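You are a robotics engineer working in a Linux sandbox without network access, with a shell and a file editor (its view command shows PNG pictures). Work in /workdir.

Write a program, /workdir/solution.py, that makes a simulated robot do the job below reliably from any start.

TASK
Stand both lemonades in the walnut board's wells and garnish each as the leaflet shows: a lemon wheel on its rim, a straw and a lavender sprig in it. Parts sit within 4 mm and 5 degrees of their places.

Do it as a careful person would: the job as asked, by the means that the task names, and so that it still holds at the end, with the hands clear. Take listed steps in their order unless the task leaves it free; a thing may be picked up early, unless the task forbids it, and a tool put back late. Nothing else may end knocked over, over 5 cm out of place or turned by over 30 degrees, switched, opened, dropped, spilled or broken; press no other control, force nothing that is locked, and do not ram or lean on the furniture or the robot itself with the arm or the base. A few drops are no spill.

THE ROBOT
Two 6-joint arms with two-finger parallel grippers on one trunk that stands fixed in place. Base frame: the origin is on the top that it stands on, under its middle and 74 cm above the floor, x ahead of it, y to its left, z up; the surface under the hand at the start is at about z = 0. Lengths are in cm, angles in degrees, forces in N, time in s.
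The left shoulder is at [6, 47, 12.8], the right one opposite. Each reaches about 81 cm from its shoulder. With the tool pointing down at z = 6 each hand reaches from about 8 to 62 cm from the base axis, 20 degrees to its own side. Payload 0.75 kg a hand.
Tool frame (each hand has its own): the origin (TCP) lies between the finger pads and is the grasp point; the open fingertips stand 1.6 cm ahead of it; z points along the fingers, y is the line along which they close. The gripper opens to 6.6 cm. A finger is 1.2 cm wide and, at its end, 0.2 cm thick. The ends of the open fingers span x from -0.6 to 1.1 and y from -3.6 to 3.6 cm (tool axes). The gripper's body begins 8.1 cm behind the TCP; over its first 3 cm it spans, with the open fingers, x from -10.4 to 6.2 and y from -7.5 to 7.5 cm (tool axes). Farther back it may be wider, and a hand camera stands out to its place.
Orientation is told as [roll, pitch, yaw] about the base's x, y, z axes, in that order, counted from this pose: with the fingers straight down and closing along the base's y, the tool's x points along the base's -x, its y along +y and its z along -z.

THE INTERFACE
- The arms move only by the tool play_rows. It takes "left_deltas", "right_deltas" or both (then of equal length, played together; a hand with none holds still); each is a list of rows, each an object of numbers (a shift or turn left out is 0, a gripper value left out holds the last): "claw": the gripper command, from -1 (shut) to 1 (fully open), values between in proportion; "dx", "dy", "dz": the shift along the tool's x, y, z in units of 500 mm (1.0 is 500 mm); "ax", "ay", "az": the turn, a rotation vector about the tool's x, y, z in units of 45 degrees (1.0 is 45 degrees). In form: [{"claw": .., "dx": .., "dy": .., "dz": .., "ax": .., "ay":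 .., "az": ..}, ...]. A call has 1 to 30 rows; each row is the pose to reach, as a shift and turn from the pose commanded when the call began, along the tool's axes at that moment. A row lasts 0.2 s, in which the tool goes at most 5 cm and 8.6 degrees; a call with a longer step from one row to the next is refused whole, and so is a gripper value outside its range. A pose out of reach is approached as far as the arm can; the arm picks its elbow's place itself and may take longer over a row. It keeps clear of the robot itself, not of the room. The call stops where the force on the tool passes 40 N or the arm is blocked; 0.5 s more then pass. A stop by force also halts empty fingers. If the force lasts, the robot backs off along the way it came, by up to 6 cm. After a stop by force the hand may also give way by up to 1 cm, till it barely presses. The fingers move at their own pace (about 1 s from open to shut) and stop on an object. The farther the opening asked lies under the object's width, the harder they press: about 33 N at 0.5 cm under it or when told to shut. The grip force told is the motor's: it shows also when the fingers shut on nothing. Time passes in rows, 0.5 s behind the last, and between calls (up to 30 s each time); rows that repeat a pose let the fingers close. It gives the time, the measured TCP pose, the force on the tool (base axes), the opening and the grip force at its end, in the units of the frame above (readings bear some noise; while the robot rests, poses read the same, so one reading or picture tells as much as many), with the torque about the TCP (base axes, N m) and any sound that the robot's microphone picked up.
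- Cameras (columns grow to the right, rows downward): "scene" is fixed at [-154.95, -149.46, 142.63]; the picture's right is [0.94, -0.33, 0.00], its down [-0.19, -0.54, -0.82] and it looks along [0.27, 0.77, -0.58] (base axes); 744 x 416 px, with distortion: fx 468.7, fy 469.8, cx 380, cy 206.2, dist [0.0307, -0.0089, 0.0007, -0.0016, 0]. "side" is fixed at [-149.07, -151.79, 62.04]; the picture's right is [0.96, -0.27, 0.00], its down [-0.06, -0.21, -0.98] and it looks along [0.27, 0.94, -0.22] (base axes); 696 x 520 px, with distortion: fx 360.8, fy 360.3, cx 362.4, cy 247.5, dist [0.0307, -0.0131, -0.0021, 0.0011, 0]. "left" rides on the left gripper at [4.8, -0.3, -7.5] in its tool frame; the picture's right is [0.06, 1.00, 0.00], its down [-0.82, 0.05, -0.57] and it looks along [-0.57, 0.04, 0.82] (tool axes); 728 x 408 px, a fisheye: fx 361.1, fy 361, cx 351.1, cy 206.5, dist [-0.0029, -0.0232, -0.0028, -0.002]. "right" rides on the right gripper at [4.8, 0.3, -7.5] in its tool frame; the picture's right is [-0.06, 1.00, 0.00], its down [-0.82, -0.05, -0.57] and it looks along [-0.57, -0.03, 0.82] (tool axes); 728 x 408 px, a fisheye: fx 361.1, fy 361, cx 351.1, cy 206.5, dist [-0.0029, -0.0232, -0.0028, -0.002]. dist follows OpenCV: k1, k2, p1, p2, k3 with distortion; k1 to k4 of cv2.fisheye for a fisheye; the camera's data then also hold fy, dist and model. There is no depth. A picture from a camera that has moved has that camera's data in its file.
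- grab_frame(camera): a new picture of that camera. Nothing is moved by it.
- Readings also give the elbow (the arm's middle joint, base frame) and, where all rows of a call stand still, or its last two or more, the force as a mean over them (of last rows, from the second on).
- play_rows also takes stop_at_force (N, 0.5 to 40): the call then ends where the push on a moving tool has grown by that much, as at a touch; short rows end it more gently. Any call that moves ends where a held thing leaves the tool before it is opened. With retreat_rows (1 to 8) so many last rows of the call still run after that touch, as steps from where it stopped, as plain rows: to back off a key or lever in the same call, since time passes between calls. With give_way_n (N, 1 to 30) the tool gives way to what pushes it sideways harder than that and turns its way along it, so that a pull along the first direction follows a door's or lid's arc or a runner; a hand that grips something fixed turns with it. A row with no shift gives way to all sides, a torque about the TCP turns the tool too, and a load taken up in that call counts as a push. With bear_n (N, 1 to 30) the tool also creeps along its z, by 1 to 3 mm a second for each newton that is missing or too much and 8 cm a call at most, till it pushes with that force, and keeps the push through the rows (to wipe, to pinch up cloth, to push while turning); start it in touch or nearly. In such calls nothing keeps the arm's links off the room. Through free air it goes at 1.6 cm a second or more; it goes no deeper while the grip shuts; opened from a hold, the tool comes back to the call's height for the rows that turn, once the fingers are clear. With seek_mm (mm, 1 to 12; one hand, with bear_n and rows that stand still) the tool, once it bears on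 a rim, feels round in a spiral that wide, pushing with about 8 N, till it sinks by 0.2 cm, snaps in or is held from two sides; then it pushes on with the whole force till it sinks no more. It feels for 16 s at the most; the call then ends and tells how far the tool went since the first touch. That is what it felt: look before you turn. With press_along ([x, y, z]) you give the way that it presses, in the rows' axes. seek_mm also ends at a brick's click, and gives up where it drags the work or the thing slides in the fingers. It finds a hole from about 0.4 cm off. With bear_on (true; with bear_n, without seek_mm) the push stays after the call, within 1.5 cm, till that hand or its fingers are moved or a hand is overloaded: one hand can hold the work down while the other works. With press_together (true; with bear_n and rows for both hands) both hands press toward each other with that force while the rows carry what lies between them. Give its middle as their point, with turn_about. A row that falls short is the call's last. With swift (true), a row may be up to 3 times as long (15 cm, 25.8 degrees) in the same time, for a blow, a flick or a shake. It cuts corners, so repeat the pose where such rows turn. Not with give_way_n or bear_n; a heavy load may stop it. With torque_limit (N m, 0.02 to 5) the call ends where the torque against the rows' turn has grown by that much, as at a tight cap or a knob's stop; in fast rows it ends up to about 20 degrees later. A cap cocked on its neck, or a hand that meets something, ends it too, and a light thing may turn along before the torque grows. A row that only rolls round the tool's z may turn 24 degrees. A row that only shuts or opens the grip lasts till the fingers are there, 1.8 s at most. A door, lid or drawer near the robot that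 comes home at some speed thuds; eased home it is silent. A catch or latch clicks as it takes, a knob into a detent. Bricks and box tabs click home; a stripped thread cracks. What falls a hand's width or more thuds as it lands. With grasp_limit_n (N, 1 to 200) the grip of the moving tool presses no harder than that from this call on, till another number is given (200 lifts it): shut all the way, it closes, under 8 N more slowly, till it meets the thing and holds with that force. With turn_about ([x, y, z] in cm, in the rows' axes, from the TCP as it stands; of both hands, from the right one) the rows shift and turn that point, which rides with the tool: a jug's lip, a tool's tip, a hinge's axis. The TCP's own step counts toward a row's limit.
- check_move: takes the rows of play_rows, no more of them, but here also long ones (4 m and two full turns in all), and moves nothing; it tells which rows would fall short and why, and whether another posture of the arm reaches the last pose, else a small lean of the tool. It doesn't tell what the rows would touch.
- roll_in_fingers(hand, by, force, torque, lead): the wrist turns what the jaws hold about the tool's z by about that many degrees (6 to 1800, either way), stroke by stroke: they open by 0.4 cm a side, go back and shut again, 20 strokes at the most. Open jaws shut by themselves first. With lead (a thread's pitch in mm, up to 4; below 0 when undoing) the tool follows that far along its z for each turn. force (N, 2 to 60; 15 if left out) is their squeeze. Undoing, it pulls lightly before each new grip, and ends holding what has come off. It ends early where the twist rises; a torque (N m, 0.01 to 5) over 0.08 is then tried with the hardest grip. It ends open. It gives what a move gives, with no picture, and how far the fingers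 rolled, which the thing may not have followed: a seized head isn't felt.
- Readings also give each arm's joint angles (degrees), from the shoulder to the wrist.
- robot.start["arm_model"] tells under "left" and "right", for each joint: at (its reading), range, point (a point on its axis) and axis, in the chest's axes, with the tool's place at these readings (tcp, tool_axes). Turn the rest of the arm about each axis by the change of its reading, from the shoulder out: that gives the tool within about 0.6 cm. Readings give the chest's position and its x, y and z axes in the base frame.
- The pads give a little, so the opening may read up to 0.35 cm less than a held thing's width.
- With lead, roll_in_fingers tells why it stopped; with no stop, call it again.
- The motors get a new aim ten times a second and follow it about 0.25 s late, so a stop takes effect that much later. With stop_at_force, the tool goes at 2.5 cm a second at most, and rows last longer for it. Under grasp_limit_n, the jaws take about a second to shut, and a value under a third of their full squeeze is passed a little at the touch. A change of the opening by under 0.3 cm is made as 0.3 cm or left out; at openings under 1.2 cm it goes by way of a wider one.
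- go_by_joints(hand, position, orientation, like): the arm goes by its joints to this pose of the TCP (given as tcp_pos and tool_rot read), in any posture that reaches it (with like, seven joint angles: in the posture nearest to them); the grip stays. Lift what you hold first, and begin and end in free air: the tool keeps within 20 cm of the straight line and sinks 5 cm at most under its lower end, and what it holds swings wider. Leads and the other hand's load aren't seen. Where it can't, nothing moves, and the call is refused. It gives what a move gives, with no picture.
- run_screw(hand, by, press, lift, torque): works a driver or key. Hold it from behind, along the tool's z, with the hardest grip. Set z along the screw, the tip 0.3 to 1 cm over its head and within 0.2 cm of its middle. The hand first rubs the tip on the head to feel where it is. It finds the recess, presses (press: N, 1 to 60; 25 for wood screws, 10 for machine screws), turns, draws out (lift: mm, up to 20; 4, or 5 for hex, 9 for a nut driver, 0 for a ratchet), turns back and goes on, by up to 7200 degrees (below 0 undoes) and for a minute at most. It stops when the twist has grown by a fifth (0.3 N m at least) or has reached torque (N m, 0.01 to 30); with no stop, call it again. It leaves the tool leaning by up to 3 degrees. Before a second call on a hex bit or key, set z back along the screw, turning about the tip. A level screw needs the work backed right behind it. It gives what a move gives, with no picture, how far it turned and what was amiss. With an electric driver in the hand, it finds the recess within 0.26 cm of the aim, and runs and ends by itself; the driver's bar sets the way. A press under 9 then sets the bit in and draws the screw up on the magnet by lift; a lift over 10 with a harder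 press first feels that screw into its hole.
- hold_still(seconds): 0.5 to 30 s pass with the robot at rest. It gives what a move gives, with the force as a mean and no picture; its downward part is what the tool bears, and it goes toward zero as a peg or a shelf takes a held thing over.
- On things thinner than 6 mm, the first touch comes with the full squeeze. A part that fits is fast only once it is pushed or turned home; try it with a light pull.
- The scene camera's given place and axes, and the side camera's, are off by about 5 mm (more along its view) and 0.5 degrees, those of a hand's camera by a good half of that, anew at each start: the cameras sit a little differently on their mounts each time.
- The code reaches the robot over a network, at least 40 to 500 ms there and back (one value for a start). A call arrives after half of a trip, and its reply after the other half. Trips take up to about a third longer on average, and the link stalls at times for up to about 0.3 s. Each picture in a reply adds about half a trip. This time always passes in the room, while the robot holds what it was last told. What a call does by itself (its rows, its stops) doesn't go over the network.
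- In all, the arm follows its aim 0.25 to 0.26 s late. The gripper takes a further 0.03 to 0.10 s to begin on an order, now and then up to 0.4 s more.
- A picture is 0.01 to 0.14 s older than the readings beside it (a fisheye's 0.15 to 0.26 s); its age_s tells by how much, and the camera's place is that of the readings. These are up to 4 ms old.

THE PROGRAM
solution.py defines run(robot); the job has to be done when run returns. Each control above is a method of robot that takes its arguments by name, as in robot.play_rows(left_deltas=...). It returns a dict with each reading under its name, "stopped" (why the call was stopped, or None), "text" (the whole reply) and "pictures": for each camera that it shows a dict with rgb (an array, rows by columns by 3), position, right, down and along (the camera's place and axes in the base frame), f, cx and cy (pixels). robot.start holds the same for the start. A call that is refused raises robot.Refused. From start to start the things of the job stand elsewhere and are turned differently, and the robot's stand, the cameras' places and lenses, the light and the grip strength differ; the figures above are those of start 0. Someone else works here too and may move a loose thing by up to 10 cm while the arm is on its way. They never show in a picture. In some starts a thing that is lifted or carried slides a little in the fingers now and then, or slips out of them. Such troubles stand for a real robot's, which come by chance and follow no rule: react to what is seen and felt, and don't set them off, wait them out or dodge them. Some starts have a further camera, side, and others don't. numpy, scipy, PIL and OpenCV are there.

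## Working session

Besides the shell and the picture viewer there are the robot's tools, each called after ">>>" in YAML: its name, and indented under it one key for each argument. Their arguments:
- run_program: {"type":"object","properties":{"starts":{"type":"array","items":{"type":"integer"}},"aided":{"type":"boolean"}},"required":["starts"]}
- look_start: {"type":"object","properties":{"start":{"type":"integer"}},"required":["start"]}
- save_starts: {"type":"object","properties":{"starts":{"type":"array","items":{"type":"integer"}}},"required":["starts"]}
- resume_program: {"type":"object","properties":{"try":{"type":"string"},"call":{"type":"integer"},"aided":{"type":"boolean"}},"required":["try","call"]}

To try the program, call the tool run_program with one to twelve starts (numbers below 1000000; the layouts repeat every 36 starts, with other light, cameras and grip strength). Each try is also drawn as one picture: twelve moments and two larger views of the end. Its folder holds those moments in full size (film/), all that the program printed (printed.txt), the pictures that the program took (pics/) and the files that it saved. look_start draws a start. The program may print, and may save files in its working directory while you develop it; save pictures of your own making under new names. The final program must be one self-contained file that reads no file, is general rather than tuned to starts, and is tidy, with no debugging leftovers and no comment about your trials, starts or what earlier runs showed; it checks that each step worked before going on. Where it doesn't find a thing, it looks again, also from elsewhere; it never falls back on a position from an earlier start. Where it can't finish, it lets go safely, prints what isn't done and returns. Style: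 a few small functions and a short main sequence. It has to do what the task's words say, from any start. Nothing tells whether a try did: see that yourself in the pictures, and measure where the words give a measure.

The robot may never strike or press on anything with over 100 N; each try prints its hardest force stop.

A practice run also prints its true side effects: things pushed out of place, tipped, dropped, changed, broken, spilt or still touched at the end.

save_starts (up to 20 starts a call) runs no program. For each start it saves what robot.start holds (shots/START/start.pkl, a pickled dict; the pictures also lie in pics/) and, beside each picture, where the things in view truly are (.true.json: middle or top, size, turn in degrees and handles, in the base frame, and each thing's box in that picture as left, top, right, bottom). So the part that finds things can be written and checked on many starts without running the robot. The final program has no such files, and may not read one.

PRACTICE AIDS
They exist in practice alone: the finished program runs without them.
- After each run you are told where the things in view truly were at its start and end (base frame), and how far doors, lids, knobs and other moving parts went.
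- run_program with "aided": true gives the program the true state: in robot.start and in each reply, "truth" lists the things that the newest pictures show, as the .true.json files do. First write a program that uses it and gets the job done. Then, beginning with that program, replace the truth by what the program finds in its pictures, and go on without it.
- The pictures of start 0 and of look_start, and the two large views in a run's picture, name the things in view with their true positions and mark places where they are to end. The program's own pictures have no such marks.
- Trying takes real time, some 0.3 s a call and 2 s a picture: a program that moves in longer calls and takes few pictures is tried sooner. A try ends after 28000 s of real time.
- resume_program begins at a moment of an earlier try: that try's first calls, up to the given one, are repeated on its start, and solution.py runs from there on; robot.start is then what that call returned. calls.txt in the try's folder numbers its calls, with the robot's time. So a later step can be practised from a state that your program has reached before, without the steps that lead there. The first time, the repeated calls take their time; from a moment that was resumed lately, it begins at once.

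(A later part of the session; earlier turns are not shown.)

```bash
cd /workdir && ls -la . src dev runs | head -100 && wc -l src/*.py dev/*
```

```text
.:
total 92
drwxr-xr-x 10 agent agent  4096 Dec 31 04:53 .
drwxr-xr-x 22 root  root   4096 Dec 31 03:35 ..
-rw-r--r--  1 agent agent    30 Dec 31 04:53 .gitignore
drwxr-xr-x  2 agent agent  4096 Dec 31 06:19 __pycache__
drwxr-xr-x  2 agent agent  4096 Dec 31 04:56 dev
drwxr-xr-x  2 agent agent  4096 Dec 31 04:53 old
drwxr-xr-x  2 agent agent  4096 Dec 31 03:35 pics
drwxr-xr-x 19 agent agent  4096 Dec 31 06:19 runs
drwxr-xr-x 38 agent agent  4096 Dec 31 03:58 shots
-rw-r--r--  1 agent agent 45120 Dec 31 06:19 solution.py
drwxr-xr-x  2 agent agent  4096 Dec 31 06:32 src
drwxr-xr-x  3 agent agent  4096 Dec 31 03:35 start0

dev:
total 116
drwxr-xr-x  2 agent agent 4096 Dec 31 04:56 .
drwxr-xr-x 10 agent agent 4096 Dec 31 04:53 ..
-rw-r--r--  1 agent agent 3028 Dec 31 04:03 base.py
-rw-r--r--  1 agent agent  503 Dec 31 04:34 cache.py
-rw-r--r--  1 agent agent 1669 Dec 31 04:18 colours.py
-rw-r--r--  1 agent agent  950 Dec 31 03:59 crop.py
-rw-r--r--  1 agent agent  880 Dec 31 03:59 crop2.py
-rw-r--r--  1 agent agent 1651 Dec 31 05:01 data.py
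-rw-r--r--  1 agent agent 4286 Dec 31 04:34 devkit.py
-rw-r--r--  1 agent agent 2773 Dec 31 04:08 errmodel.py
-rw-r--r--  1 agent agent 2318 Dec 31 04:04 ex1.py
-rw-r--r--  1 agent agent 1505 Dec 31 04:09 ex2.py
-rw-r--r--  1 agent agent 3783 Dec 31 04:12 ex3.py
-rw-r--r--  1 agent agent 3463 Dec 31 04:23 ex4.py
-rw-r--r--  1 agent agent 6135 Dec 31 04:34 ex5.py
-rw-r--r--  1 agent agent 3292 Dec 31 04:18 fingerfit.py
-rw-r--r--  1 agent agent  239 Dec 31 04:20 lib.py
-rwxr-xr-x  1 agent agent  205 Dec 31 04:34 mk.sh
-rw-r--r--  1 agent agent 2123 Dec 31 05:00 rec.py
-rw-r--r--  1 agent agent  723 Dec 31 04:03 sheet.py
-rw-r--r--  1 agent agent 1541 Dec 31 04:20 t_cal.py
-rw-r--r--  1 agent agent  505 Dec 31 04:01 t_fk.py
-rw-r--r--  1 agent agent 1121 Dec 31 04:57 t_survey.py
-rw-r--r--  1 agent agent 1554 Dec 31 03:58 tools_layout.py
-rw-r--r--  1 agent agent 6842 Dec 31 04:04 truefit.py
-rw-r--r--  1 agent agent 1655 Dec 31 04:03 viz.py

runs:
total 76
drwxr-xr-x 19 agent agent 4096 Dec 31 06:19 .
drwxr-xr-x 10 agent agent 4096 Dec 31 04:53 ..
drwxr-xr-x  3 agent agent 4096 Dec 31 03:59 003_start28
drwxr-xr-x  4 agent agent 4096 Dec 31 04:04 004_start0
drwxr-xr-x  4 agent agent 4096 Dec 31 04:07 005_start12
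drwxr-xr-x  4 agent agent 4096 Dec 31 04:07 005_start19
drwxr-xr-x  4 agent agent 4096 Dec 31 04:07 005_start2
drwxr-xr-x  4 agent agent 4096 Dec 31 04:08 005_start24
drwxr-xr-x  4 agent agent 4096 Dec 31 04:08 005_start28
drwxr-xr-x  4 agent agent 4096 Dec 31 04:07 005_start6
drwxr-xr-x  4 agent agent 4096 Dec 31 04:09 006_start6
drwxr-xr-x  4 agent agent 4096 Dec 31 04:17 007_start15
drwxr-xr-x  4 agent agent 4096 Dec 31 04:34 008_start3
drwxr-xr-x  4 agent agent 4096 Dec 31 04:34 009_start3
drwxr-xr-x  4 agent agent 4096 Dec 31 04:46 010_start3
drwxr-xr-x  4 agent agent 4096 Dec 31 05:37 011_start3
drwxr-xr-x  4 agent agent 4096 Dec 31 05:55 012_start3
drwxr-xr-x  4 agent agent 4096 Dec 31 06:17 013_start3
drwxr-xr-x  4 agent agent 4096 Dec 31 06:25 014_start3

src:
total 88
drwxr-xr-x  2 agent agent  4096 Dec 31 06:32 .
drwxr-xr-x 10 agent agent  4096 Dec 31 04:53 ..
-rw-r--r--  1 agent agent  5608 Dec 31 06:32 a_geom.py
-rw-r--r--  1 agent agent  9290 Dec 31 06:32 b_view.py
-rw-r--r--  1 agent agent 12843 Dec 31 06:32 c_things.py
-rw-r--r--  1 agent agent  9425 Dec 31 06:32 d_arm.py
-rw-r--r--  1 agent agent  6454 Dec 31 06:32 e_plan.py
-rw-r--r--  1 agent agent  6069 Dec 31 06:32 f_cell.py
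-rw-r--r--  1 agent agent  9398 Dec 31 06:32 g_steps.py
-rw-r--r--  1 agent agent   675 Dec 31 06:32 z_main.py
   162 src/a_geom.py
   169 src/b_view.py
   271 src/c_things.py
   189 src/d_arm.py
   124 src/e_plan.py
   126 src/f_cell.py
   196 src/g_steps.py
    22 src/z_main.py
    72 dev/base.py
    10 dev/cache.py
    30 dev/colours.py
    16 dev/crop.py
    12 dev/crop2.py
    31 dev/data.py
    75 dev/devkit.py
    44 dev/errmodel.py
    46 dev/ex1.py
    26 dev/ex2.py
    71 dev/ex3.py
    45 dev/ex4.py
    73 dev/ex5.py
    52 dev/fingerfit.py
     5 dev/lib.py
     3 dev/mk.sh
    38 dev/rec.py
    15 dev/sheet.py
    23 dev/t_cal.py
     9 dev/t_fk.py
    16 dev/t_survey.py
    27 dev/tools_layout.py
   117 dev/truefit.py
    33 dev/viz.py
  2148 total
```

```bash
cd /workdir && cat src/a_geom.py src/b_view.py
```

```text
"""Two garnished lemonades on the walnut board.

Both arms first calibrate themselves on the board with their hand cameras. The left arm then
stands the glasses in the wells, the right arm sets the lemon wheels and the straws, and the left
arm adds the lavender. Every step is aimed by sight and checked afterwards.

Lengths are in cm and angles in degrees. A pose is [x, y, z, yaw, pitch, tilt] of the TCP: the
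fingers point down, lean by pitch toward the heading yaw, and by tilt to its left.
"""
from copy import copy
from itertools import product
from types import SimpleNamespace

import cv2
import numpy as np
from scipy.ndimage import gaussian_filter, gaussian_filter1d, map_coordinates, maximum_filter1d
from scipy.optimize import least_squares
from scipy.spatial.transform import Rotation

X, Y, Z = np.eye(3)
DOWN = np.diag([-1.0, 1.0, -1.0])
SIDE = {"left": 1, "right": -1}
UPPER_ARM, FOREARM, HAND, KINK = 30.594, 30.0, 19.97, 11.31
JOINT_LOW = np.array([-170, -100, 16, -165, 22, -168])
JOINT_HIGH = np.array([170, 66, 165, 165, 122, 168])
OPEN = 6.6
FRICTION = np.array([0.17, 0.5, 0.5, 0.15, 0.13, 0.15])  # half of each joint's dead band


class Trouble(Exception):
    """A step cannot be done as planned."""


class Missing(Trouble):
    """A thing is not where it ought to be."""


# ---------------------------------------------------------------- geometry

def unit(v):
    return v / (np.linalg.norm(v, axis=-1, keepdims=True) + 1e-12)


def dot(a, b):
    return np.sum(a * b, -1)


def turn(vector):
    """Rotation matrices for rotation vectors in degrees."""
    return Rotation.from_rotvec(np.radians(vector)).as_matrix()


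def turned_by(R):
    return np.degrees(Rotation.from_matrix(R).as_rotvec())


def about(axis, angle):
    """Rotation matrices for turns about a unit axis."""
    angle, K = np.radians(angle), np.cross(np.eye(3), axis)
    return np.eye(3) + np.multiply.outer(np.sin(angle), K) + np.multiply.outer(1 - np.cos(angle), K @ K)


def swing(a, b):
    """The least turn from one unit vector to another."""
    return turn(unit(np.cross(a, b)) * angle_between(a, b))


def angle_between(a, b):
    return np.degrees(np.arctan2(np.linalg.norm(np.cross(a, b), axis=-1), dot(a, b)))


def heading(angle):
    return about(Z, angle) @ X


def bearing(v):
    return np.degrees(np.arctan2(v[..., 1], v[..., 0]))


def wrap(angle, middle=0.0, period=360.0):
    return (angle - middle + period / 2) % period - period / 2 + middle


def ring(n):
    return heading(np.arange(n) * 360.0 / n)


def axes_of(pose):
    """The tool's axes at a pose, as columns."""
    return about(Z, pose[..., 3]) @ about(Y, -pose[..., 4]) @ about(X, pose[..., 5]) @ DOWN


def pose_of(hand, p, R):
    yaw, pitch, tilt = Rotation.from_matrix(R @ DOWN).as_euler("ZYX", degrees=True).T
    return np.concatenate([p, np.stack([wrap(yaw, -65 * SIDE[hand]), -pitch, tilt], -1)], -1)


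def shifted(poses, by):
    return poses + np.concatenate([by, 0 * by], -1)


def backed(poses, distance):
    """Poses drawn back along the fingers."""
    return shifted(poses, -distance * axes_of(poses)[..., 2])


def shoulder(hand):
    return np.array([6.0, 47.0 * SIDE[hand], 12.8])


def forward(hand, q):
    """TCP, tool axes, elbow and wrist for joint angles."""
    s, (q1, q2, q3, q4, q5, q6) = SIDE[hand], np.moveaxis(q, -1, 0)
    waist = about(Z, -s * q1)
    elbow = shoulder(hand) + UPPER_ARM * (waist @ about(Y, q2 + KINK))[..., 2]
    fore = waist @ about(Y, q2 + q3)
    wrist = elbow + FOREARM * fore[..., 2]
    R = fore @ about(Z, -s * q4) @ about(Y, q5) @ about(Z, -s * q6)
    return wrist + HAND * R[..., 2], R, elbow, wrist


def inverse(hand, p, R):
    """Joint angles for a TCP and tool axes; out of reach, the elbow comes out past its limit."""
    s, w = SIDE[hand], p - HAND * R[..., 2] - shoulder(hand)
    d = np.linalg.norm(w, axis=-1)
    lean = np.degrees(np.arccos(w[..., 2] / d))
    up, down = (np.degrees(np.arccos(np.clip((a * a + d * d - b * b) / (2 * a * d), -1, 1)))
                for a, b in ((UPPER_ARM, FOREARM), (FOREARM, UPPER_ARM)))
    fore = about(Z, bearing(w)) @ about(Y, lean + down)
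    W = np.swapaxes(fore, -1, -2) @ R
    q4 = np.degrees(np.arctan2(W[..., 1, 2], W[..., 0, 2]))
    q5 = np.degrees(np.arccos(np.clip(W[..., 2, 2], -1, 1)))
    q6 = np.degrees(np.arctan2(W[..., 2, 1], -W[..., 2, 0]))
    return np.stack([-s * bearing(w), lean - up - KINK, up + down + KINK, -s * q4, q5, -s * q6], -1)


class Camera:
    """A fisheye picture and where it was taken from."""

    def __init__(self, picture, p, R):
        self.picture, self.p, self.R = picture, p, R
        self.focal = np.array([picture["f"], picture["fy"]])
        self.middle = np.array([picture["cx"], picture["cy"]])
        self.size = np.array(picture["rgb"].shape[1::-1])

    def stretch(self, angle):
        return np.polyval(np.r_[self.picture["dist"][::-1], 1], np.minimum(angle, 1.25) ** 2)

    def pixels(self, points):
        v = (points - self.p) @ self.R
        angle = np.arctan2(np.hypot(v[..., 0], v[..., 1]), v[..., 2])
        return unit(v[..., :2]) * (angle * self.stretch(angle))[..., None] * self.focal + self.middle

    def rays(self, pixels):
        m = (pixels - self.middle) / self.focal
        angle = radius = np.linalg.norm(m, axis=-1, keepdims=True)
        for _ in range(8):
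            angle = radius / self.stretch(angle)
        return np.concatenate([unit(m) * np.sin(angle), np.cos(angle)], -1) @ self.R.T

    def holds(self, pixels, margin=3):
        return np.all((pixels > margin) & (pixels < self.size - 1 - margin), -1)


# ---------------------------------------------------------------- pictures

# A finger in tool axes, y counted from its pad: the edges that the hand's camera sees, and its hull.
FINGER_EDGES = np.array([[1.71, 2.17, -2.78], [0.86, 0.03, 1.70], [-0.13, -0.01, 1.58], [-2.42, 0.64, -4.70]])
FINGER_HULL = np.vstack([FINGER_EDGES, [[2.3, 2.7, -5.0], [2.15, 2.65, -3.5], [2.15, 0.6, -3.5], [1.8, 3.2, -6.5],
                                        [-2.9, 0.7, -6.2], [-2.0, 3.4, -7.0], [1.5, 0.6, -7.0]]])
# Hues as ranges of log(red / green) and of log(green / blue) in white light.
HUES = {"walnut": (0.12, 0.55, 0.05, 0.5), "lemon": (-0.1, 0.25, 0.55, 3.0), "copper": (0.32, 0.9, 0.3, 1.3),
        "drink": (0.18, 1.0, -1.0, -0.15), "bloom": (-0.05, 0.32, -1.0, -0.15), "leaf": (-0.6, -0.03, 0.08, 0.9)}


def finger_points(points, gap):
    """Points of both fingers at an opening."""
    return ((points + Y * gap / 2) * np.array([[[1, 1, 1]], [[1, -1, 1]]])).reshape(-1, 3)


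def sample(image, pixels):
    return map_coordinates(image, [pixels[..., 1], pixels[..., 0]], order=1, mode="nearest")


class View(Camera):
    """A hand camera's picture with its colour maps and the part of it that the fingers leave free."""

    def __init__(self, picture, tool, mount, gap):
        super().__init__(picture, *mount)
        hidden = np.zeros(self.size[::-1], np.uint8)
        for hull in finger_points(FINGER_HULL, gap).reshape(2, -1, 3):
            pixels = self.pixels(np.linspace(hull[:, None], hull[None], 5).reshape(-1, 3))
            cv2.fillConvexPoly(hidden, cv2.convexHull(pixels.astype(np.int32)), 1)
        self.free = 1 - cv2.dilate(hidden, np.ones((7, 7)))
        self.tool, self.gap, self.p, self.R = tool, gap, tool[0] + tool[1] @ mount[0], tool[1] @ mount[1]
        rgb = picture["rgb"].astype(np.float32) + 6
        grey = (rgb.min(2) > 80) & (rgb.max(2) < np.minimum(255, 1.35 * rgb.min(2)))
        if grey.sum() > 500:
            rgb /= np.median(rgb[grey] / rgb[grey].mean(1, keepdims=True), 0)
        red, green, blue = np.log(cv2.GaussianBlur(rgb, (0, 0), 0.7)).transpose(2, 0, 1)
        self.maps = {"light": np.log(rgb.mean(2)), "blue": rgb[..., 2] / 255,
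                     "red": red - green, "yellow": green - blue, "warm": red - blue}

    def at(self, name, pixels):
        if name not in self.maps:
            red, yellow, limits = self.maps["red"], self.maps["yellow"], HUES[name]
            inside = np.min([red - limits[0], limits[1] - red, yellow - limits[2], limits[3] - yellow], 0)
            self.maps[name] = np.clip(0.5 + inside / 0.1, 0, 1)
        return sample(self.maps[name], pixels)

    def shows(self, pixels):
        return self.holds(pixels) & (sample(self.free, pixels) > 0)

    def moved(self, change):
        """This view with the camera shifted and turned about the TCP."""
        other, D, (p, R) = copy(self), turn(change[3:]), self.tool
        other.tool, other.p, other.R = (p + change[:3], D @ R), p + change[:3] + D @ (self.p - p), D @ self.R
        return other


def probe(view, thing, curve, steps):
    """Look across one curve of a thing's outline.

    Gives, for its points in view: where they are, how their pixels move across the curve with them,
    the curve's normals in the picture, and how much each step along these looks like the edge.
    """
    points, along, outward, response = curve
    points = thing.place(points)
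    shown = view.shows(view.pixels(points))
    points, along, outward = points[shown], along[shown] @ thing.R.T, outward[shown] @ thing.R.T
    pixels = view.pixels(points)
    slopes = (view.pixels(points[:, None] + 0.01 * np.eye(3)) - pixels[:, None]) / 0.01
    normals = unit(np.einsum("ni,nij->nj", along, slopes))[:, ::-1] * [1, -1]
    normals *= np.sign(np.einsum("ni,nij,nj->n", outward, slopes, normals))[:, None]
    slopes = dot(slopes, normals[:, None])

    def spots(offset):
        return pixels[:, None] + (steps + offset)[..., None] * normals[:, None]

    strength = response(lambda name, d=0: view.at(name, spots(d)), np.linalg.norm(slopes, axis=1, keepdims=True))
    return points, slopes, normals, np.maximum(strength, 0) * view.shows(spots(0))


def find_edges(view, thing, reach):
    """Seek a thing's outline in a picture, within reach of where it ought to be.

    Gives the outline's points in view, their slopes, how many pixels outward their edges lie
    (nan where there is none), and the number of each point's curve.
    """
    steps = np.linspace(-1, 1, 49) * max(2.5, reach * view.focal[0] / np.linalg.norm(thing.p - view.p))
    parts = [probe(view, thing, curve, steps) for curve in thing.outline(thing.local(view.p))]
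    points, slopes, normals, strength = map(np.concatenate, zip(*parts))
    strength = gaussian_filter1d(strength, max(0.5, 0.4 / (steps[1] - steps[0])), axis=1)
    crests = np.sqrt(np.minimum(strength, 4)) * (strength > 1) * (strength == maximum_filter1d(strength, 3, axis=1))
    crests[:, [0, -1]] = 0
    shifts = (np.linspace(0, 1, 9)[:, None, None] * ring(32)[:, :2]).reshape(-1, 2)
    index = np.rint((normals @ shifts.T + 1) * 24).astype(int)
    votes = np.take_along_axis(gaussian_filter1d(crests, 2.5, axis=1), index, 1).sum(0) * (1 - 0.3 * dot(shifts, shifts))
    crests *= np.exp(-((np.arange(49) - index[:, [np.argmax(votes)]]) / 14) ** 2)
    gaps = np.where(crests.max(1) > 0.05, steps[np.argmax(crests, 1)], np.nan)
    return points, slopes, gaps, np.repeat(range(len(parts)), [len(part[0]) for part in parts])


def spread(shift, angle):
    """How far something may be off its pose: along x, y and z, then about them."""
    return np.r_[np.broadcast_to(shift, 3), np.broadcast_to(angle, 3)] + 1e-4


FIXED, STRAY = spread(0, 0), spread(0.15, 0.25)  # a view to go by, and one from another posture


def measure(views, things, spreads, reaches=(0.8, 0.4, 0.15, 0.08)):
    """Shift and turn views and things, within their spreads, till the outlines lie on the pictures' edges.

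    The result has the moved views and things, their covariance, and for each view and thing how many
    points of the outline are in view (shown) and how many lie on an edge (hits).
    """
    n, spreads = len(views), np.concatenate(spreads)
    x = np.zeros(len(spreads))
    for reach in reaches:
        moved = [item.moved(change) for item, change in zip([*views, *things], x.reshape(-1, 6))]
        rows, notes = [], []
        for i, j in product(range(n), range(n, len(moved))):
            points, slopes, gaps, curves = find_edges(moved[i], moved[j], reach)
            row = np.zeros((len(points), len(moved), 6))
            for k, centre, sign in ((i, moved[i].tool[0], -1), (j, moved[j].p, 1)):
                row[:, k] = sign * np.c_[slopes, np.radians(np.cross(points - centre, slopes))]
            pair, scale = i * len(things) + j - n, np.linalg.norm(slopes, axis=1)
            rows.append(row.reshape(len(points), len(x)))
            notes.append(np.c_[gaps, np.hypot(0.4, moved[j].FUZZ * scale), 0.2 * reach * scale, 10 * pair + curves])
        gaps, error, slack, curves = np.vstack(notes).T
        found, pairs = ~np.isnan(gaps), (curves // 10).astype(int)
        step, covariance, misses = solve(np.vstack(rows)[found], gaps[found], error[found], slack[found],
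                                         curves[found], x, spreads)
        x = x + step
    moved = [item.moved(change) for item, change in zip([*views, *things], x.reshape(-1, 6))]
    shown, hits = (np.bincount(chosen, minlength=n * len(things)).reshape(n, -1)
                   for chosen in (pairs, pairs[found][np.abs(misses) < 2 * error[found]]))
    return SimpleNamespace(views=moved[:n], things=moved[n:], covariance=covariance, shown=shown, hits=hits)


def quality(fit, thing=0, views=slice(None)):
    """About the share of a thing's outline that a measurement found in some of its views."""
    return fit.hits[views, thing].sum() / (fit.shown[views, thing].sum() + 30)


def solve(slopes, gaps, error, slack, curves, x, spreads):
    """One robust step of measure. Blur and glare may make each curve as a whole seem a little wider or thinner."""
    member = curves[:, None] == np.unique(curves)
    A, prior = np.c_[slopes, member], np.r_[spreads, np.full(member.shape[1], 0.5)] ** -2
    x, misses = np.pad(x, (0, member.shape[1])), np.zeros(len(gaps))
    trust = 1 / (error ** 2 * np.maximum(1, member @ member.sum(0) / 20))
    for _ in range(6):
        weight = trust / (1 + (misses / np.maximum(error, slack)) ** 2) ** 1.5
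        covariance = np.linalg.inv(A.T * weight @ A + np.diag(prior))
        step = covariance @ (A.T @ (weight * gaps) - prior * x)
        misses = gaps - A @ step
    return step[:len(spreads)], covariance[:len(spreads), :len(spreads)], misses


def grid(low, high, step):
    return np.stack(np.meshgrid(*(np.arange(a, b, step) for a, b in zip(low, high)), indexing="ij"), -1)


def peaks(score, cells, count, apart):
    """The best cells of a score, no two of them close together."""
    score, cells, best = score.ravel().copy(), cells.reshape(score.size, -1), []
    while len(best) < count and score.max() > 0:
        best.append(cells[np.argmax(score)])
        score[np.linalg.norm(cells[:, :2] - best[-1][:2], axis=1) < apart] = 0
    return best
```

```bash
cd /workdir && cat src/c_things.py
```

```text
# ---------------------------------------------------------------- things
# An outline is a list of curves: points, tangents, outward normals, and a function that tells how much a
# spot looks like that edge (1 and more: enough). It gets at(map, pixels outward) and the pixels to a cm.

def rise(at, name, offset=0.0):
    """How much a map grows outward."""
    return at(name, offset + 0.8) - at(name, offset - 0.8)


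def trough(at, name, half):
    """How much lower a map is in a stripe of some half width than on both sides of it."""
    return np.minimum(rise(at, name, half), -rise(at, name, -half))


def prism(eye, rim, normals, up, low, high, count=5):
    """The outline of a prism as an eye sees it."""
    facing, parts = dot(eye - rim, normals) > 0, []
    for height, out in ((low, -up), (high, up)):
        edge = facing != (dot(eye - height * up, out) > 0)
        parts.append((rim[edge] + height * up, np.cross(up, normals[edge]), np.where(facing[:, None], out, normals)[edge]))
    for i in np.flatnonzero(facing != np.roll(facing, 1)):
        parts.append(line(rim[i] + low * up, rim[i] + high * up, normals[i], count))
    return joined(parts)


def line(a, b, outward, count):
    return np.linspace(a, b, count + 2)[1:-1], np.tile(b - a, (count, 1)), np.tile(outward, (count, 1))


def joined(parts):
    return tuple(map(np.concatenate, zip(*parts)))


def column(low, high, radius, step):
    """Balls [x, y, z, radius] along the z axis."""
    heights = np.linspace(low + radius, high - radius, int(np.ceil((high - low - 2 * radius) / step)) + 1)
    return np.c_[np.outer(heights, Z), np.full(len(heights), radius)]


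class Thing:
    """A thing at a pose. Its p is the point by which it is gripped, GRIP above the origin of its shape.

    To find it: its HUE shows over the heights CORE, with RADIUS; at the start p is REST high, it is turned
    like one of TURNS and known to within SPREAD. A picture of it should show its MARKS. BALLS fill it.
    To take it: the HAND leans by one of PITCHES, comes from one of SPINS, squeezes with FORCE to one of the
    GAPS and lifts it by LIFT. To set it: SEAT is the place of its origin (outward, back, up) from the middle
    of a glass's foot; it halts at STAGES off that place, and is let go DROP above it.
    """
    GRIP, FUZZ, TURNS, SPINS = 0.0, 0.025, [np.eye(3)], np.arange(0, 360, 6)

    def __init__(self, p, R):
        self.p, self.R = p, R

    def place(self, points):
        return self.p + (points - self.GRIP * Z) @ self.R.T

    def local(self, points):
        return (points - self.p) @ self.R + self.GRIP * Z

    def moved(self, change):
        return type(self)(self.p + change[:3], turn(change[3:]) @ self.R)

    def carried(self, p, R):
        return type(self)(p + R @ self.p, R @ self.R)

    def seen_from(self, p, R):
        return type(self)(R.T @ (self.p - p), R.T @ self.R)

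    def balls(self):
        return self.place(self.BALLS[:, :3]), self.BALLS[:, 3]

    def stand(self):
        """What it stands in at the start, as [x, y, radius, bottom, top]."""
        return np.r_[self.p[:2], 0, 0, 0]

    def slumped(self, glass):
        """Other poses in which it may come to rest at a glass."""
        return []


class Fingers(Thing):
    """The open fingers, in tool axes."""

    def outline(self, eye):
        edges = zip(FINGER_EDGES, FINGER_EDGES[1:], (X, -Y, -Y), (14, 6, 16))
        curve = map(finger_points, joined(line(*edge) for edge in edges), (OPEN, 0, 0))
        return [(*curve, lambda at, cm: 18 * rise(at, "blue") * (at("blue", -4) < 0.35))]


class Board(Thing):
    """The board, with its x toward the left well."""
    HALF, CORNER, TOP, FLOOR, WELLS, WELL_RADIUS = np.array([12.5, 6.0]), 2.58, 1.7, 0.8, np.outer([6, -6], X), 2.73
    BALLS = np.array([[x, y, -1.3, 3.0] for x in np.linspace(-9.8, 9.8, 6) for y in (-3.3, 0, 3.3)])
    MARKS = np.array([[x, y, 1.7] for x in (-12, 0, 12) for y in (-5.5, 5.5)])

    def rim(self, count):
        points = ring(count)[:, :2] * self.HALF
        points /= np.abs(points / self.HALF).max(1, keepdims=True)
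        core = np.clip(points, self.CORNER - self.HALF, self.HALF - self.CORNER)
        normals = np.c_[unit(points - core), np.zeros(count)]
        return np.c_[core, np.zeros(count)] + self.CORNER * normals, normals

    def outline(self, eye):
        def edge(at, cm):
            wood = np.maximum(at("warm", -2.5), at("warm", -4.5)) - at("warm", 3) > 0.1
            return 22 * rise(at, "blue") * wood * (at("blue", 3) > 0.25)

        def well_edge(at, cm):
            return 11 * rise(at, "light") * (at("red", 2.5) > 0.1) * (at("red", -4) > 0.1) * (at("yellow", -4) > 0)

        curves = [(*prism(eye, *self.rim(140), Z, 0, self.TOP, 1), edge)]
        for well in self.WELLS:
            far = ring(40)[dot(ring(40), unit(well - eye)) > 0.15]
            curves.append((well + self.TOP * Z + self.WELL_RADIUS * far, np.cross(Z, far), far, well_edge))
        return curves


class Glass(Thing):
    NAME, HUE, CORE, RADIUS, REST = "glass", "drink", (6, 11), 2.0, 11.5
    GRIP, HEIGHT, LEVEL, RIM = 11.5, 15.0, 11.15, 2.8
    BALLS, SPREAD = column(0, 15, 2.9, 2), spread((1, 1, 0.3), 0.2)
    MARKS = np.vstack([np.outer([0.5, 7], Z), 2.8 * ring(4) + 15 * Z])
    HAND, PITCHES, FORCE, GAPS, LIFT = "left", (30, 22, 38, 46), 30, (5.1, 6.0), 3.0
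    SEAT, STAGES, DROP = (0, 0, 0), [(0, 0, 3.2), (0, 0, 1.2), (0, 0, 0.35)], -0.1

    def outline(self, eye):
        def rim(at, cm):
            return 7 * trough(at, "light", np.maximum(0.8, 0.09 * cm))

        def wall(at, cm):
            return 16 * rise(at, "yellow") * (at("yellow", -2) < 0.1)

        points, along, outward = prism(eye, 2.6 * ring(36), ring(36), Z, 0, self.LEVEL, 14)
        points[:, :2] *= np.interp(points[:, 2:], [0, 10.5, self.LEVEL], [2.47, 2.7, 2.5]) / 2.6
        return [(self.HEIGHT * Z + self.RIM * ring(60), np.cross(Z, ring(60)), ring(60), rim), (points, along, outward, wall)]


class Wheel(Thing):
    """A lemon wheel about its middle, with y across its faces and the slit downward."""
    NAME, HUE, CORE, RADIUS, REST = "lemon wheel", "lemon", (0.6, 2.2), 0.8, 4.9
    GRIP, TURNS, SPINS = 1.7, about(Z, np.array([-60, 0, 60])), np.array([0, 180])
    BALLS = np.array([[2 * np.cos(a), 0, 2 * np.sin(a), 0.5] for a in np.radians(np.arange(0, 360, 20))])
    SPREAD, MARKS = spread((1, 1, 0.3), (0.5, 0.5, 20)), np.array([[2.4, 0, 0], [-2.4, 0, 0], [0, 0, -2], [0, 0, 0]])
    HAND, PITCHES, FORCE, GAPS, LIFT = "right", (35, 28, 42, 20, 50, 10), 5, (0.35, 0.9), 4.5
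    SEAT, STAGES, DROP = (2.8, 0, 14.6), [(0, 0, 5), (0, 0, 3.3), (0, 0, 0.5)], -0.05

    def stand(self):
        return np.r_[(self.p + 3.3 * self.R[:, 0] * np.sign(self.R[0, 0]))[:2], 4.8, 0, 3.6]

    def outline(self, eye):
        def edge(at, cm):
            return -7 * rise(at, "yellow") * (at("yellow", -2) > 0.4) * (at("red", -2) < 0.35)

        normals = ring(60)[:, [0, 2, 1]]
        curve = prism(eye, 2.5 * normals, normals, Y, -0.35, 0.35)
        curves = [(*(part[(np.abs(curve[0][:, 0]) > 0.6) | (curve[0][:, 2] > 0)] for part in curve), edge)]
        if abs(unit(eye)[1]) > 0.5:
            face = 0.35 * np.sign(eye[1]) * Y
            curves.append((*joined(line(face + [0.2 * s, 0, -1.9], face + [0.2 * s, 0, 0.2], -s * X, 7) for s in (1, -1)), edge))
        return curves


class Stick(Thing):
    PITCHES, DROP = (55, 48, 62, 40), 0.2

    def sunk(self):
        """How much of its length is hidden in the drink, or in what it stands in."""
        foot = self.place(0 * Z)[2]
        return np.clip(((12.2 if foot > 1.4 else 7) - foot) / self.R[2, 2], 0, 12)

    def slumped(self, glass):
        foot = self.place(0 * Z)
        axes = unit(glass.place(2.3 * ring(12) + glass.HEIGHT * Z) - foot)
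        return [type(self)(foot + self.GRIP * axis, swing(self.R[:, 2], axis) @ self.R) for axis in axes]


class Straw(Stick):
    NAME, HUE, CORE, RADIUS, REST = "straw", "copper", (7, 19.5), 0.3, 18.9
    GRIP, LENGTH = 18.3, 20.0
    BALLS, SPREAD, MARKS = column(0, 20, 0.45, 1), spread((1, 1, 0.3), 0.7), np.outer([0, 4, 8, 11, 14, 16.5], Z)
    HAND, FORCE, GAPS, LIFT = "right", 12, (0.45, 1.0), 6.5
    SEAT, STAGES = (-0.6, 0.8, 1.2), [(-1.5, 2, 16.5), (0, 0, 15), (0, 0, 1)]

    def stand(self):
        return np.r_[self.p[:2], 4, 0, 5]

    def outline(self, eye):
        def edge(at, cm):
            return -8 * rise(at, "warm") * (at("red", -np.maximum(1.5, 0.15 * cm)) > 0.22)

        return [(*prism(eye, 0.4 * ring(16), ring(16), Z, self.sunk(), self.LENGTH, 40), edge)]


class Sprig(Stick):
    NAME, HUE, CORE, RADIUS, REST = "lavender sprig", "bloom", (20.3, 21.9), 0.4, 20.5
    GRIP, LENGTH, FUZZ = 21.6, 23.0, 0.08
    TURNS = about(Z, np.arange(0, 360, 60)) @ about(Y, 23)
    BALLS, SPREAD = np.vstack([column(0, 17.7, 0.3, 1), column(17.7, 23, 0.6, 1)]), spread((1, 1, 0.3), (3, 3, 25))
    MARKS = np.outer([0, 3, 7, 11, 15, 18], Z)
    HAND, FORCE, GAPS, LIFT = "left", 3, (0.7, 1.4), 9.5
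    SEAT, STAGES = (-0.6, -0.8, 1.25), [(-1.5, -2, 16.5), (0, 0, 15), (0, 0, 1)]

    def stand(self):
        return np.r_[self.place(4.9 * Z)[:2], 2.8, 0, 7]

    def outline(self, eye):
        def head(at, cm):
            inside = np.mean([at("yellow", d * cm) for d in (-0.4, -0.2, 0, 0.2, 0.4)], 0)
            return 9 * (np.minimum(at("yellow", -0.75 * cm), at("yellow", 0.75 * cm)) - inside) * (inside < -0.08)

        def stem(at, cm):
            core = np.mean([at("leaf", d * cm) for d in (-0.24, -0.12, -0.06, 0, 0, 0.06, 0.12, 0.24)], 0)
            return 5 * core * (1 - np.minimum(at("leaf", -1.2 * cm), at("leaf", 1.2 * cm))) * (
                1 + np.clip(trough(at, "light", np.maximum(0.8, 0.12 * cm)), 0, 0.3))

        def end(at, cm):
            return 7 * (at("yellow", 0.25 * cm) - at("yellow", -0.25 * cm)) * (at("yellow", -0.25 * cm) < -0.1)

        side = unit(np.cross(Z, eye))
        ends = joined(line(z * Z - 0.3 * side, z * Z + 0.3 * side, s * Z, 3) for z, s in ((17.7, -1), (22.8, 1)))
        return [(*line(17.8 * Z, 22.6 * Z, side, 20), head), (*line(self.sunk() * Z, 17.6 * Z, side, 44), stem), (*ends, end)]


def varied(views, point, count):
    """Some of the views, near to a point and from directions that differ."""
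    sights = np.array([view.p - point for view in views]).reshape(-1, 3)
    apart, chosen = np.ones(len(views)), []
    for _ in range(min(count, len(views))):
        chosen.append(np.argmax(apart / np.linalg.norm(sights, axis=1)))
        apart = np.minimum(apart, np.linalg.norm(unit(sights) - unit(sights[chosen[-1]]), axis=1))
    return [views[i] for i in chosen]


def spot(kind, views, low, high):
    """Things of a kind that stand between two corners, the surest first: where the views agree on their hue."""
    cells = grid(low, high, 0.4)
    heights = kind.REST - kind.GRIP + np.linspace(*kind.CORE, 5)
    points = np.dstack([cells, np.zeros(cells.shape[:2])])[:, :, None] + np.outer(heights, Z)
    votes = count = 0
    for view in views:
        pixels = view.pixels(points)
        shown = view.shows(pixels)
        votes, count = votes + np.mean(view.at(kind.HUE, pixels) * shown, -1), count + shown.mean(-1)
    score = gaussian_filter(np.maximum(votes / (count + 0.8) - 0.3, 0), kind.RADIUS / 0.8) - 0.02
    fits = []
    for cell in peaks(score, cells, 6, 4):
        p = np.r_[cell, kind.REST]
        near = varied([view for view in views if view.shows(view.pixels(p[None]))[0]], p, 6)
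        if len(near) > 1:
            spreads = [STRAY] * len(near) + [kind.SPREAD]
            tries = [measure(near, [kind(p, R)], spreads, (1.5, 0.8, 0.4)) for R in kind.TURNS]
            fits.append(measure(near, max(tries, key=lambda fit: fit.hits.sum()).things, spreads))
    return sorted(fits, key=quality, reverse=True)


def spot_board(view, count=3):
    """Likely poses of the board: a walnut patch of its shape on bright ground."""
    cells = grid((-10, -45), (50, 45), 0.5)
    pixels = view.pixels(np.dstack([cells, np.full(cells.shape[:2], 1.2)]))
    wood, shown = view.at("walnut", pixels), view.shows(pixels)
    bright = (view.at("blue", pixels) > 0.4) * (view.at("red", pixels) < 0.1)
    scores, turns = [], about(Z, np.arange(0, 180, 6))
    for R in turns:
        local = np.abs(grid((-17, -17), (17.1, 17.1), 0.5) @ R[:2, :2])
        inner, outer = (np.all(local < Board.HALF + margin, -1) * 1.0 for margin in (0, 3))
        scores.append(sum(cv2.filter2D(image * shown, -1, kernel, borderType=cv2.BORDER_CONSTANT) for image, kernel in
                          ((wood - 0.3 - 0.5 * bright, inner), (0.3 * bright - wood, outer - inner))))
    places = np.dstack([cells, np.argmax(scores, 0)])
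    return [Board(np.r_[x, y, 0], turns[int(i)]) for x, y, i in peaks(np.max(scores, 0), places, count, 5)]
```

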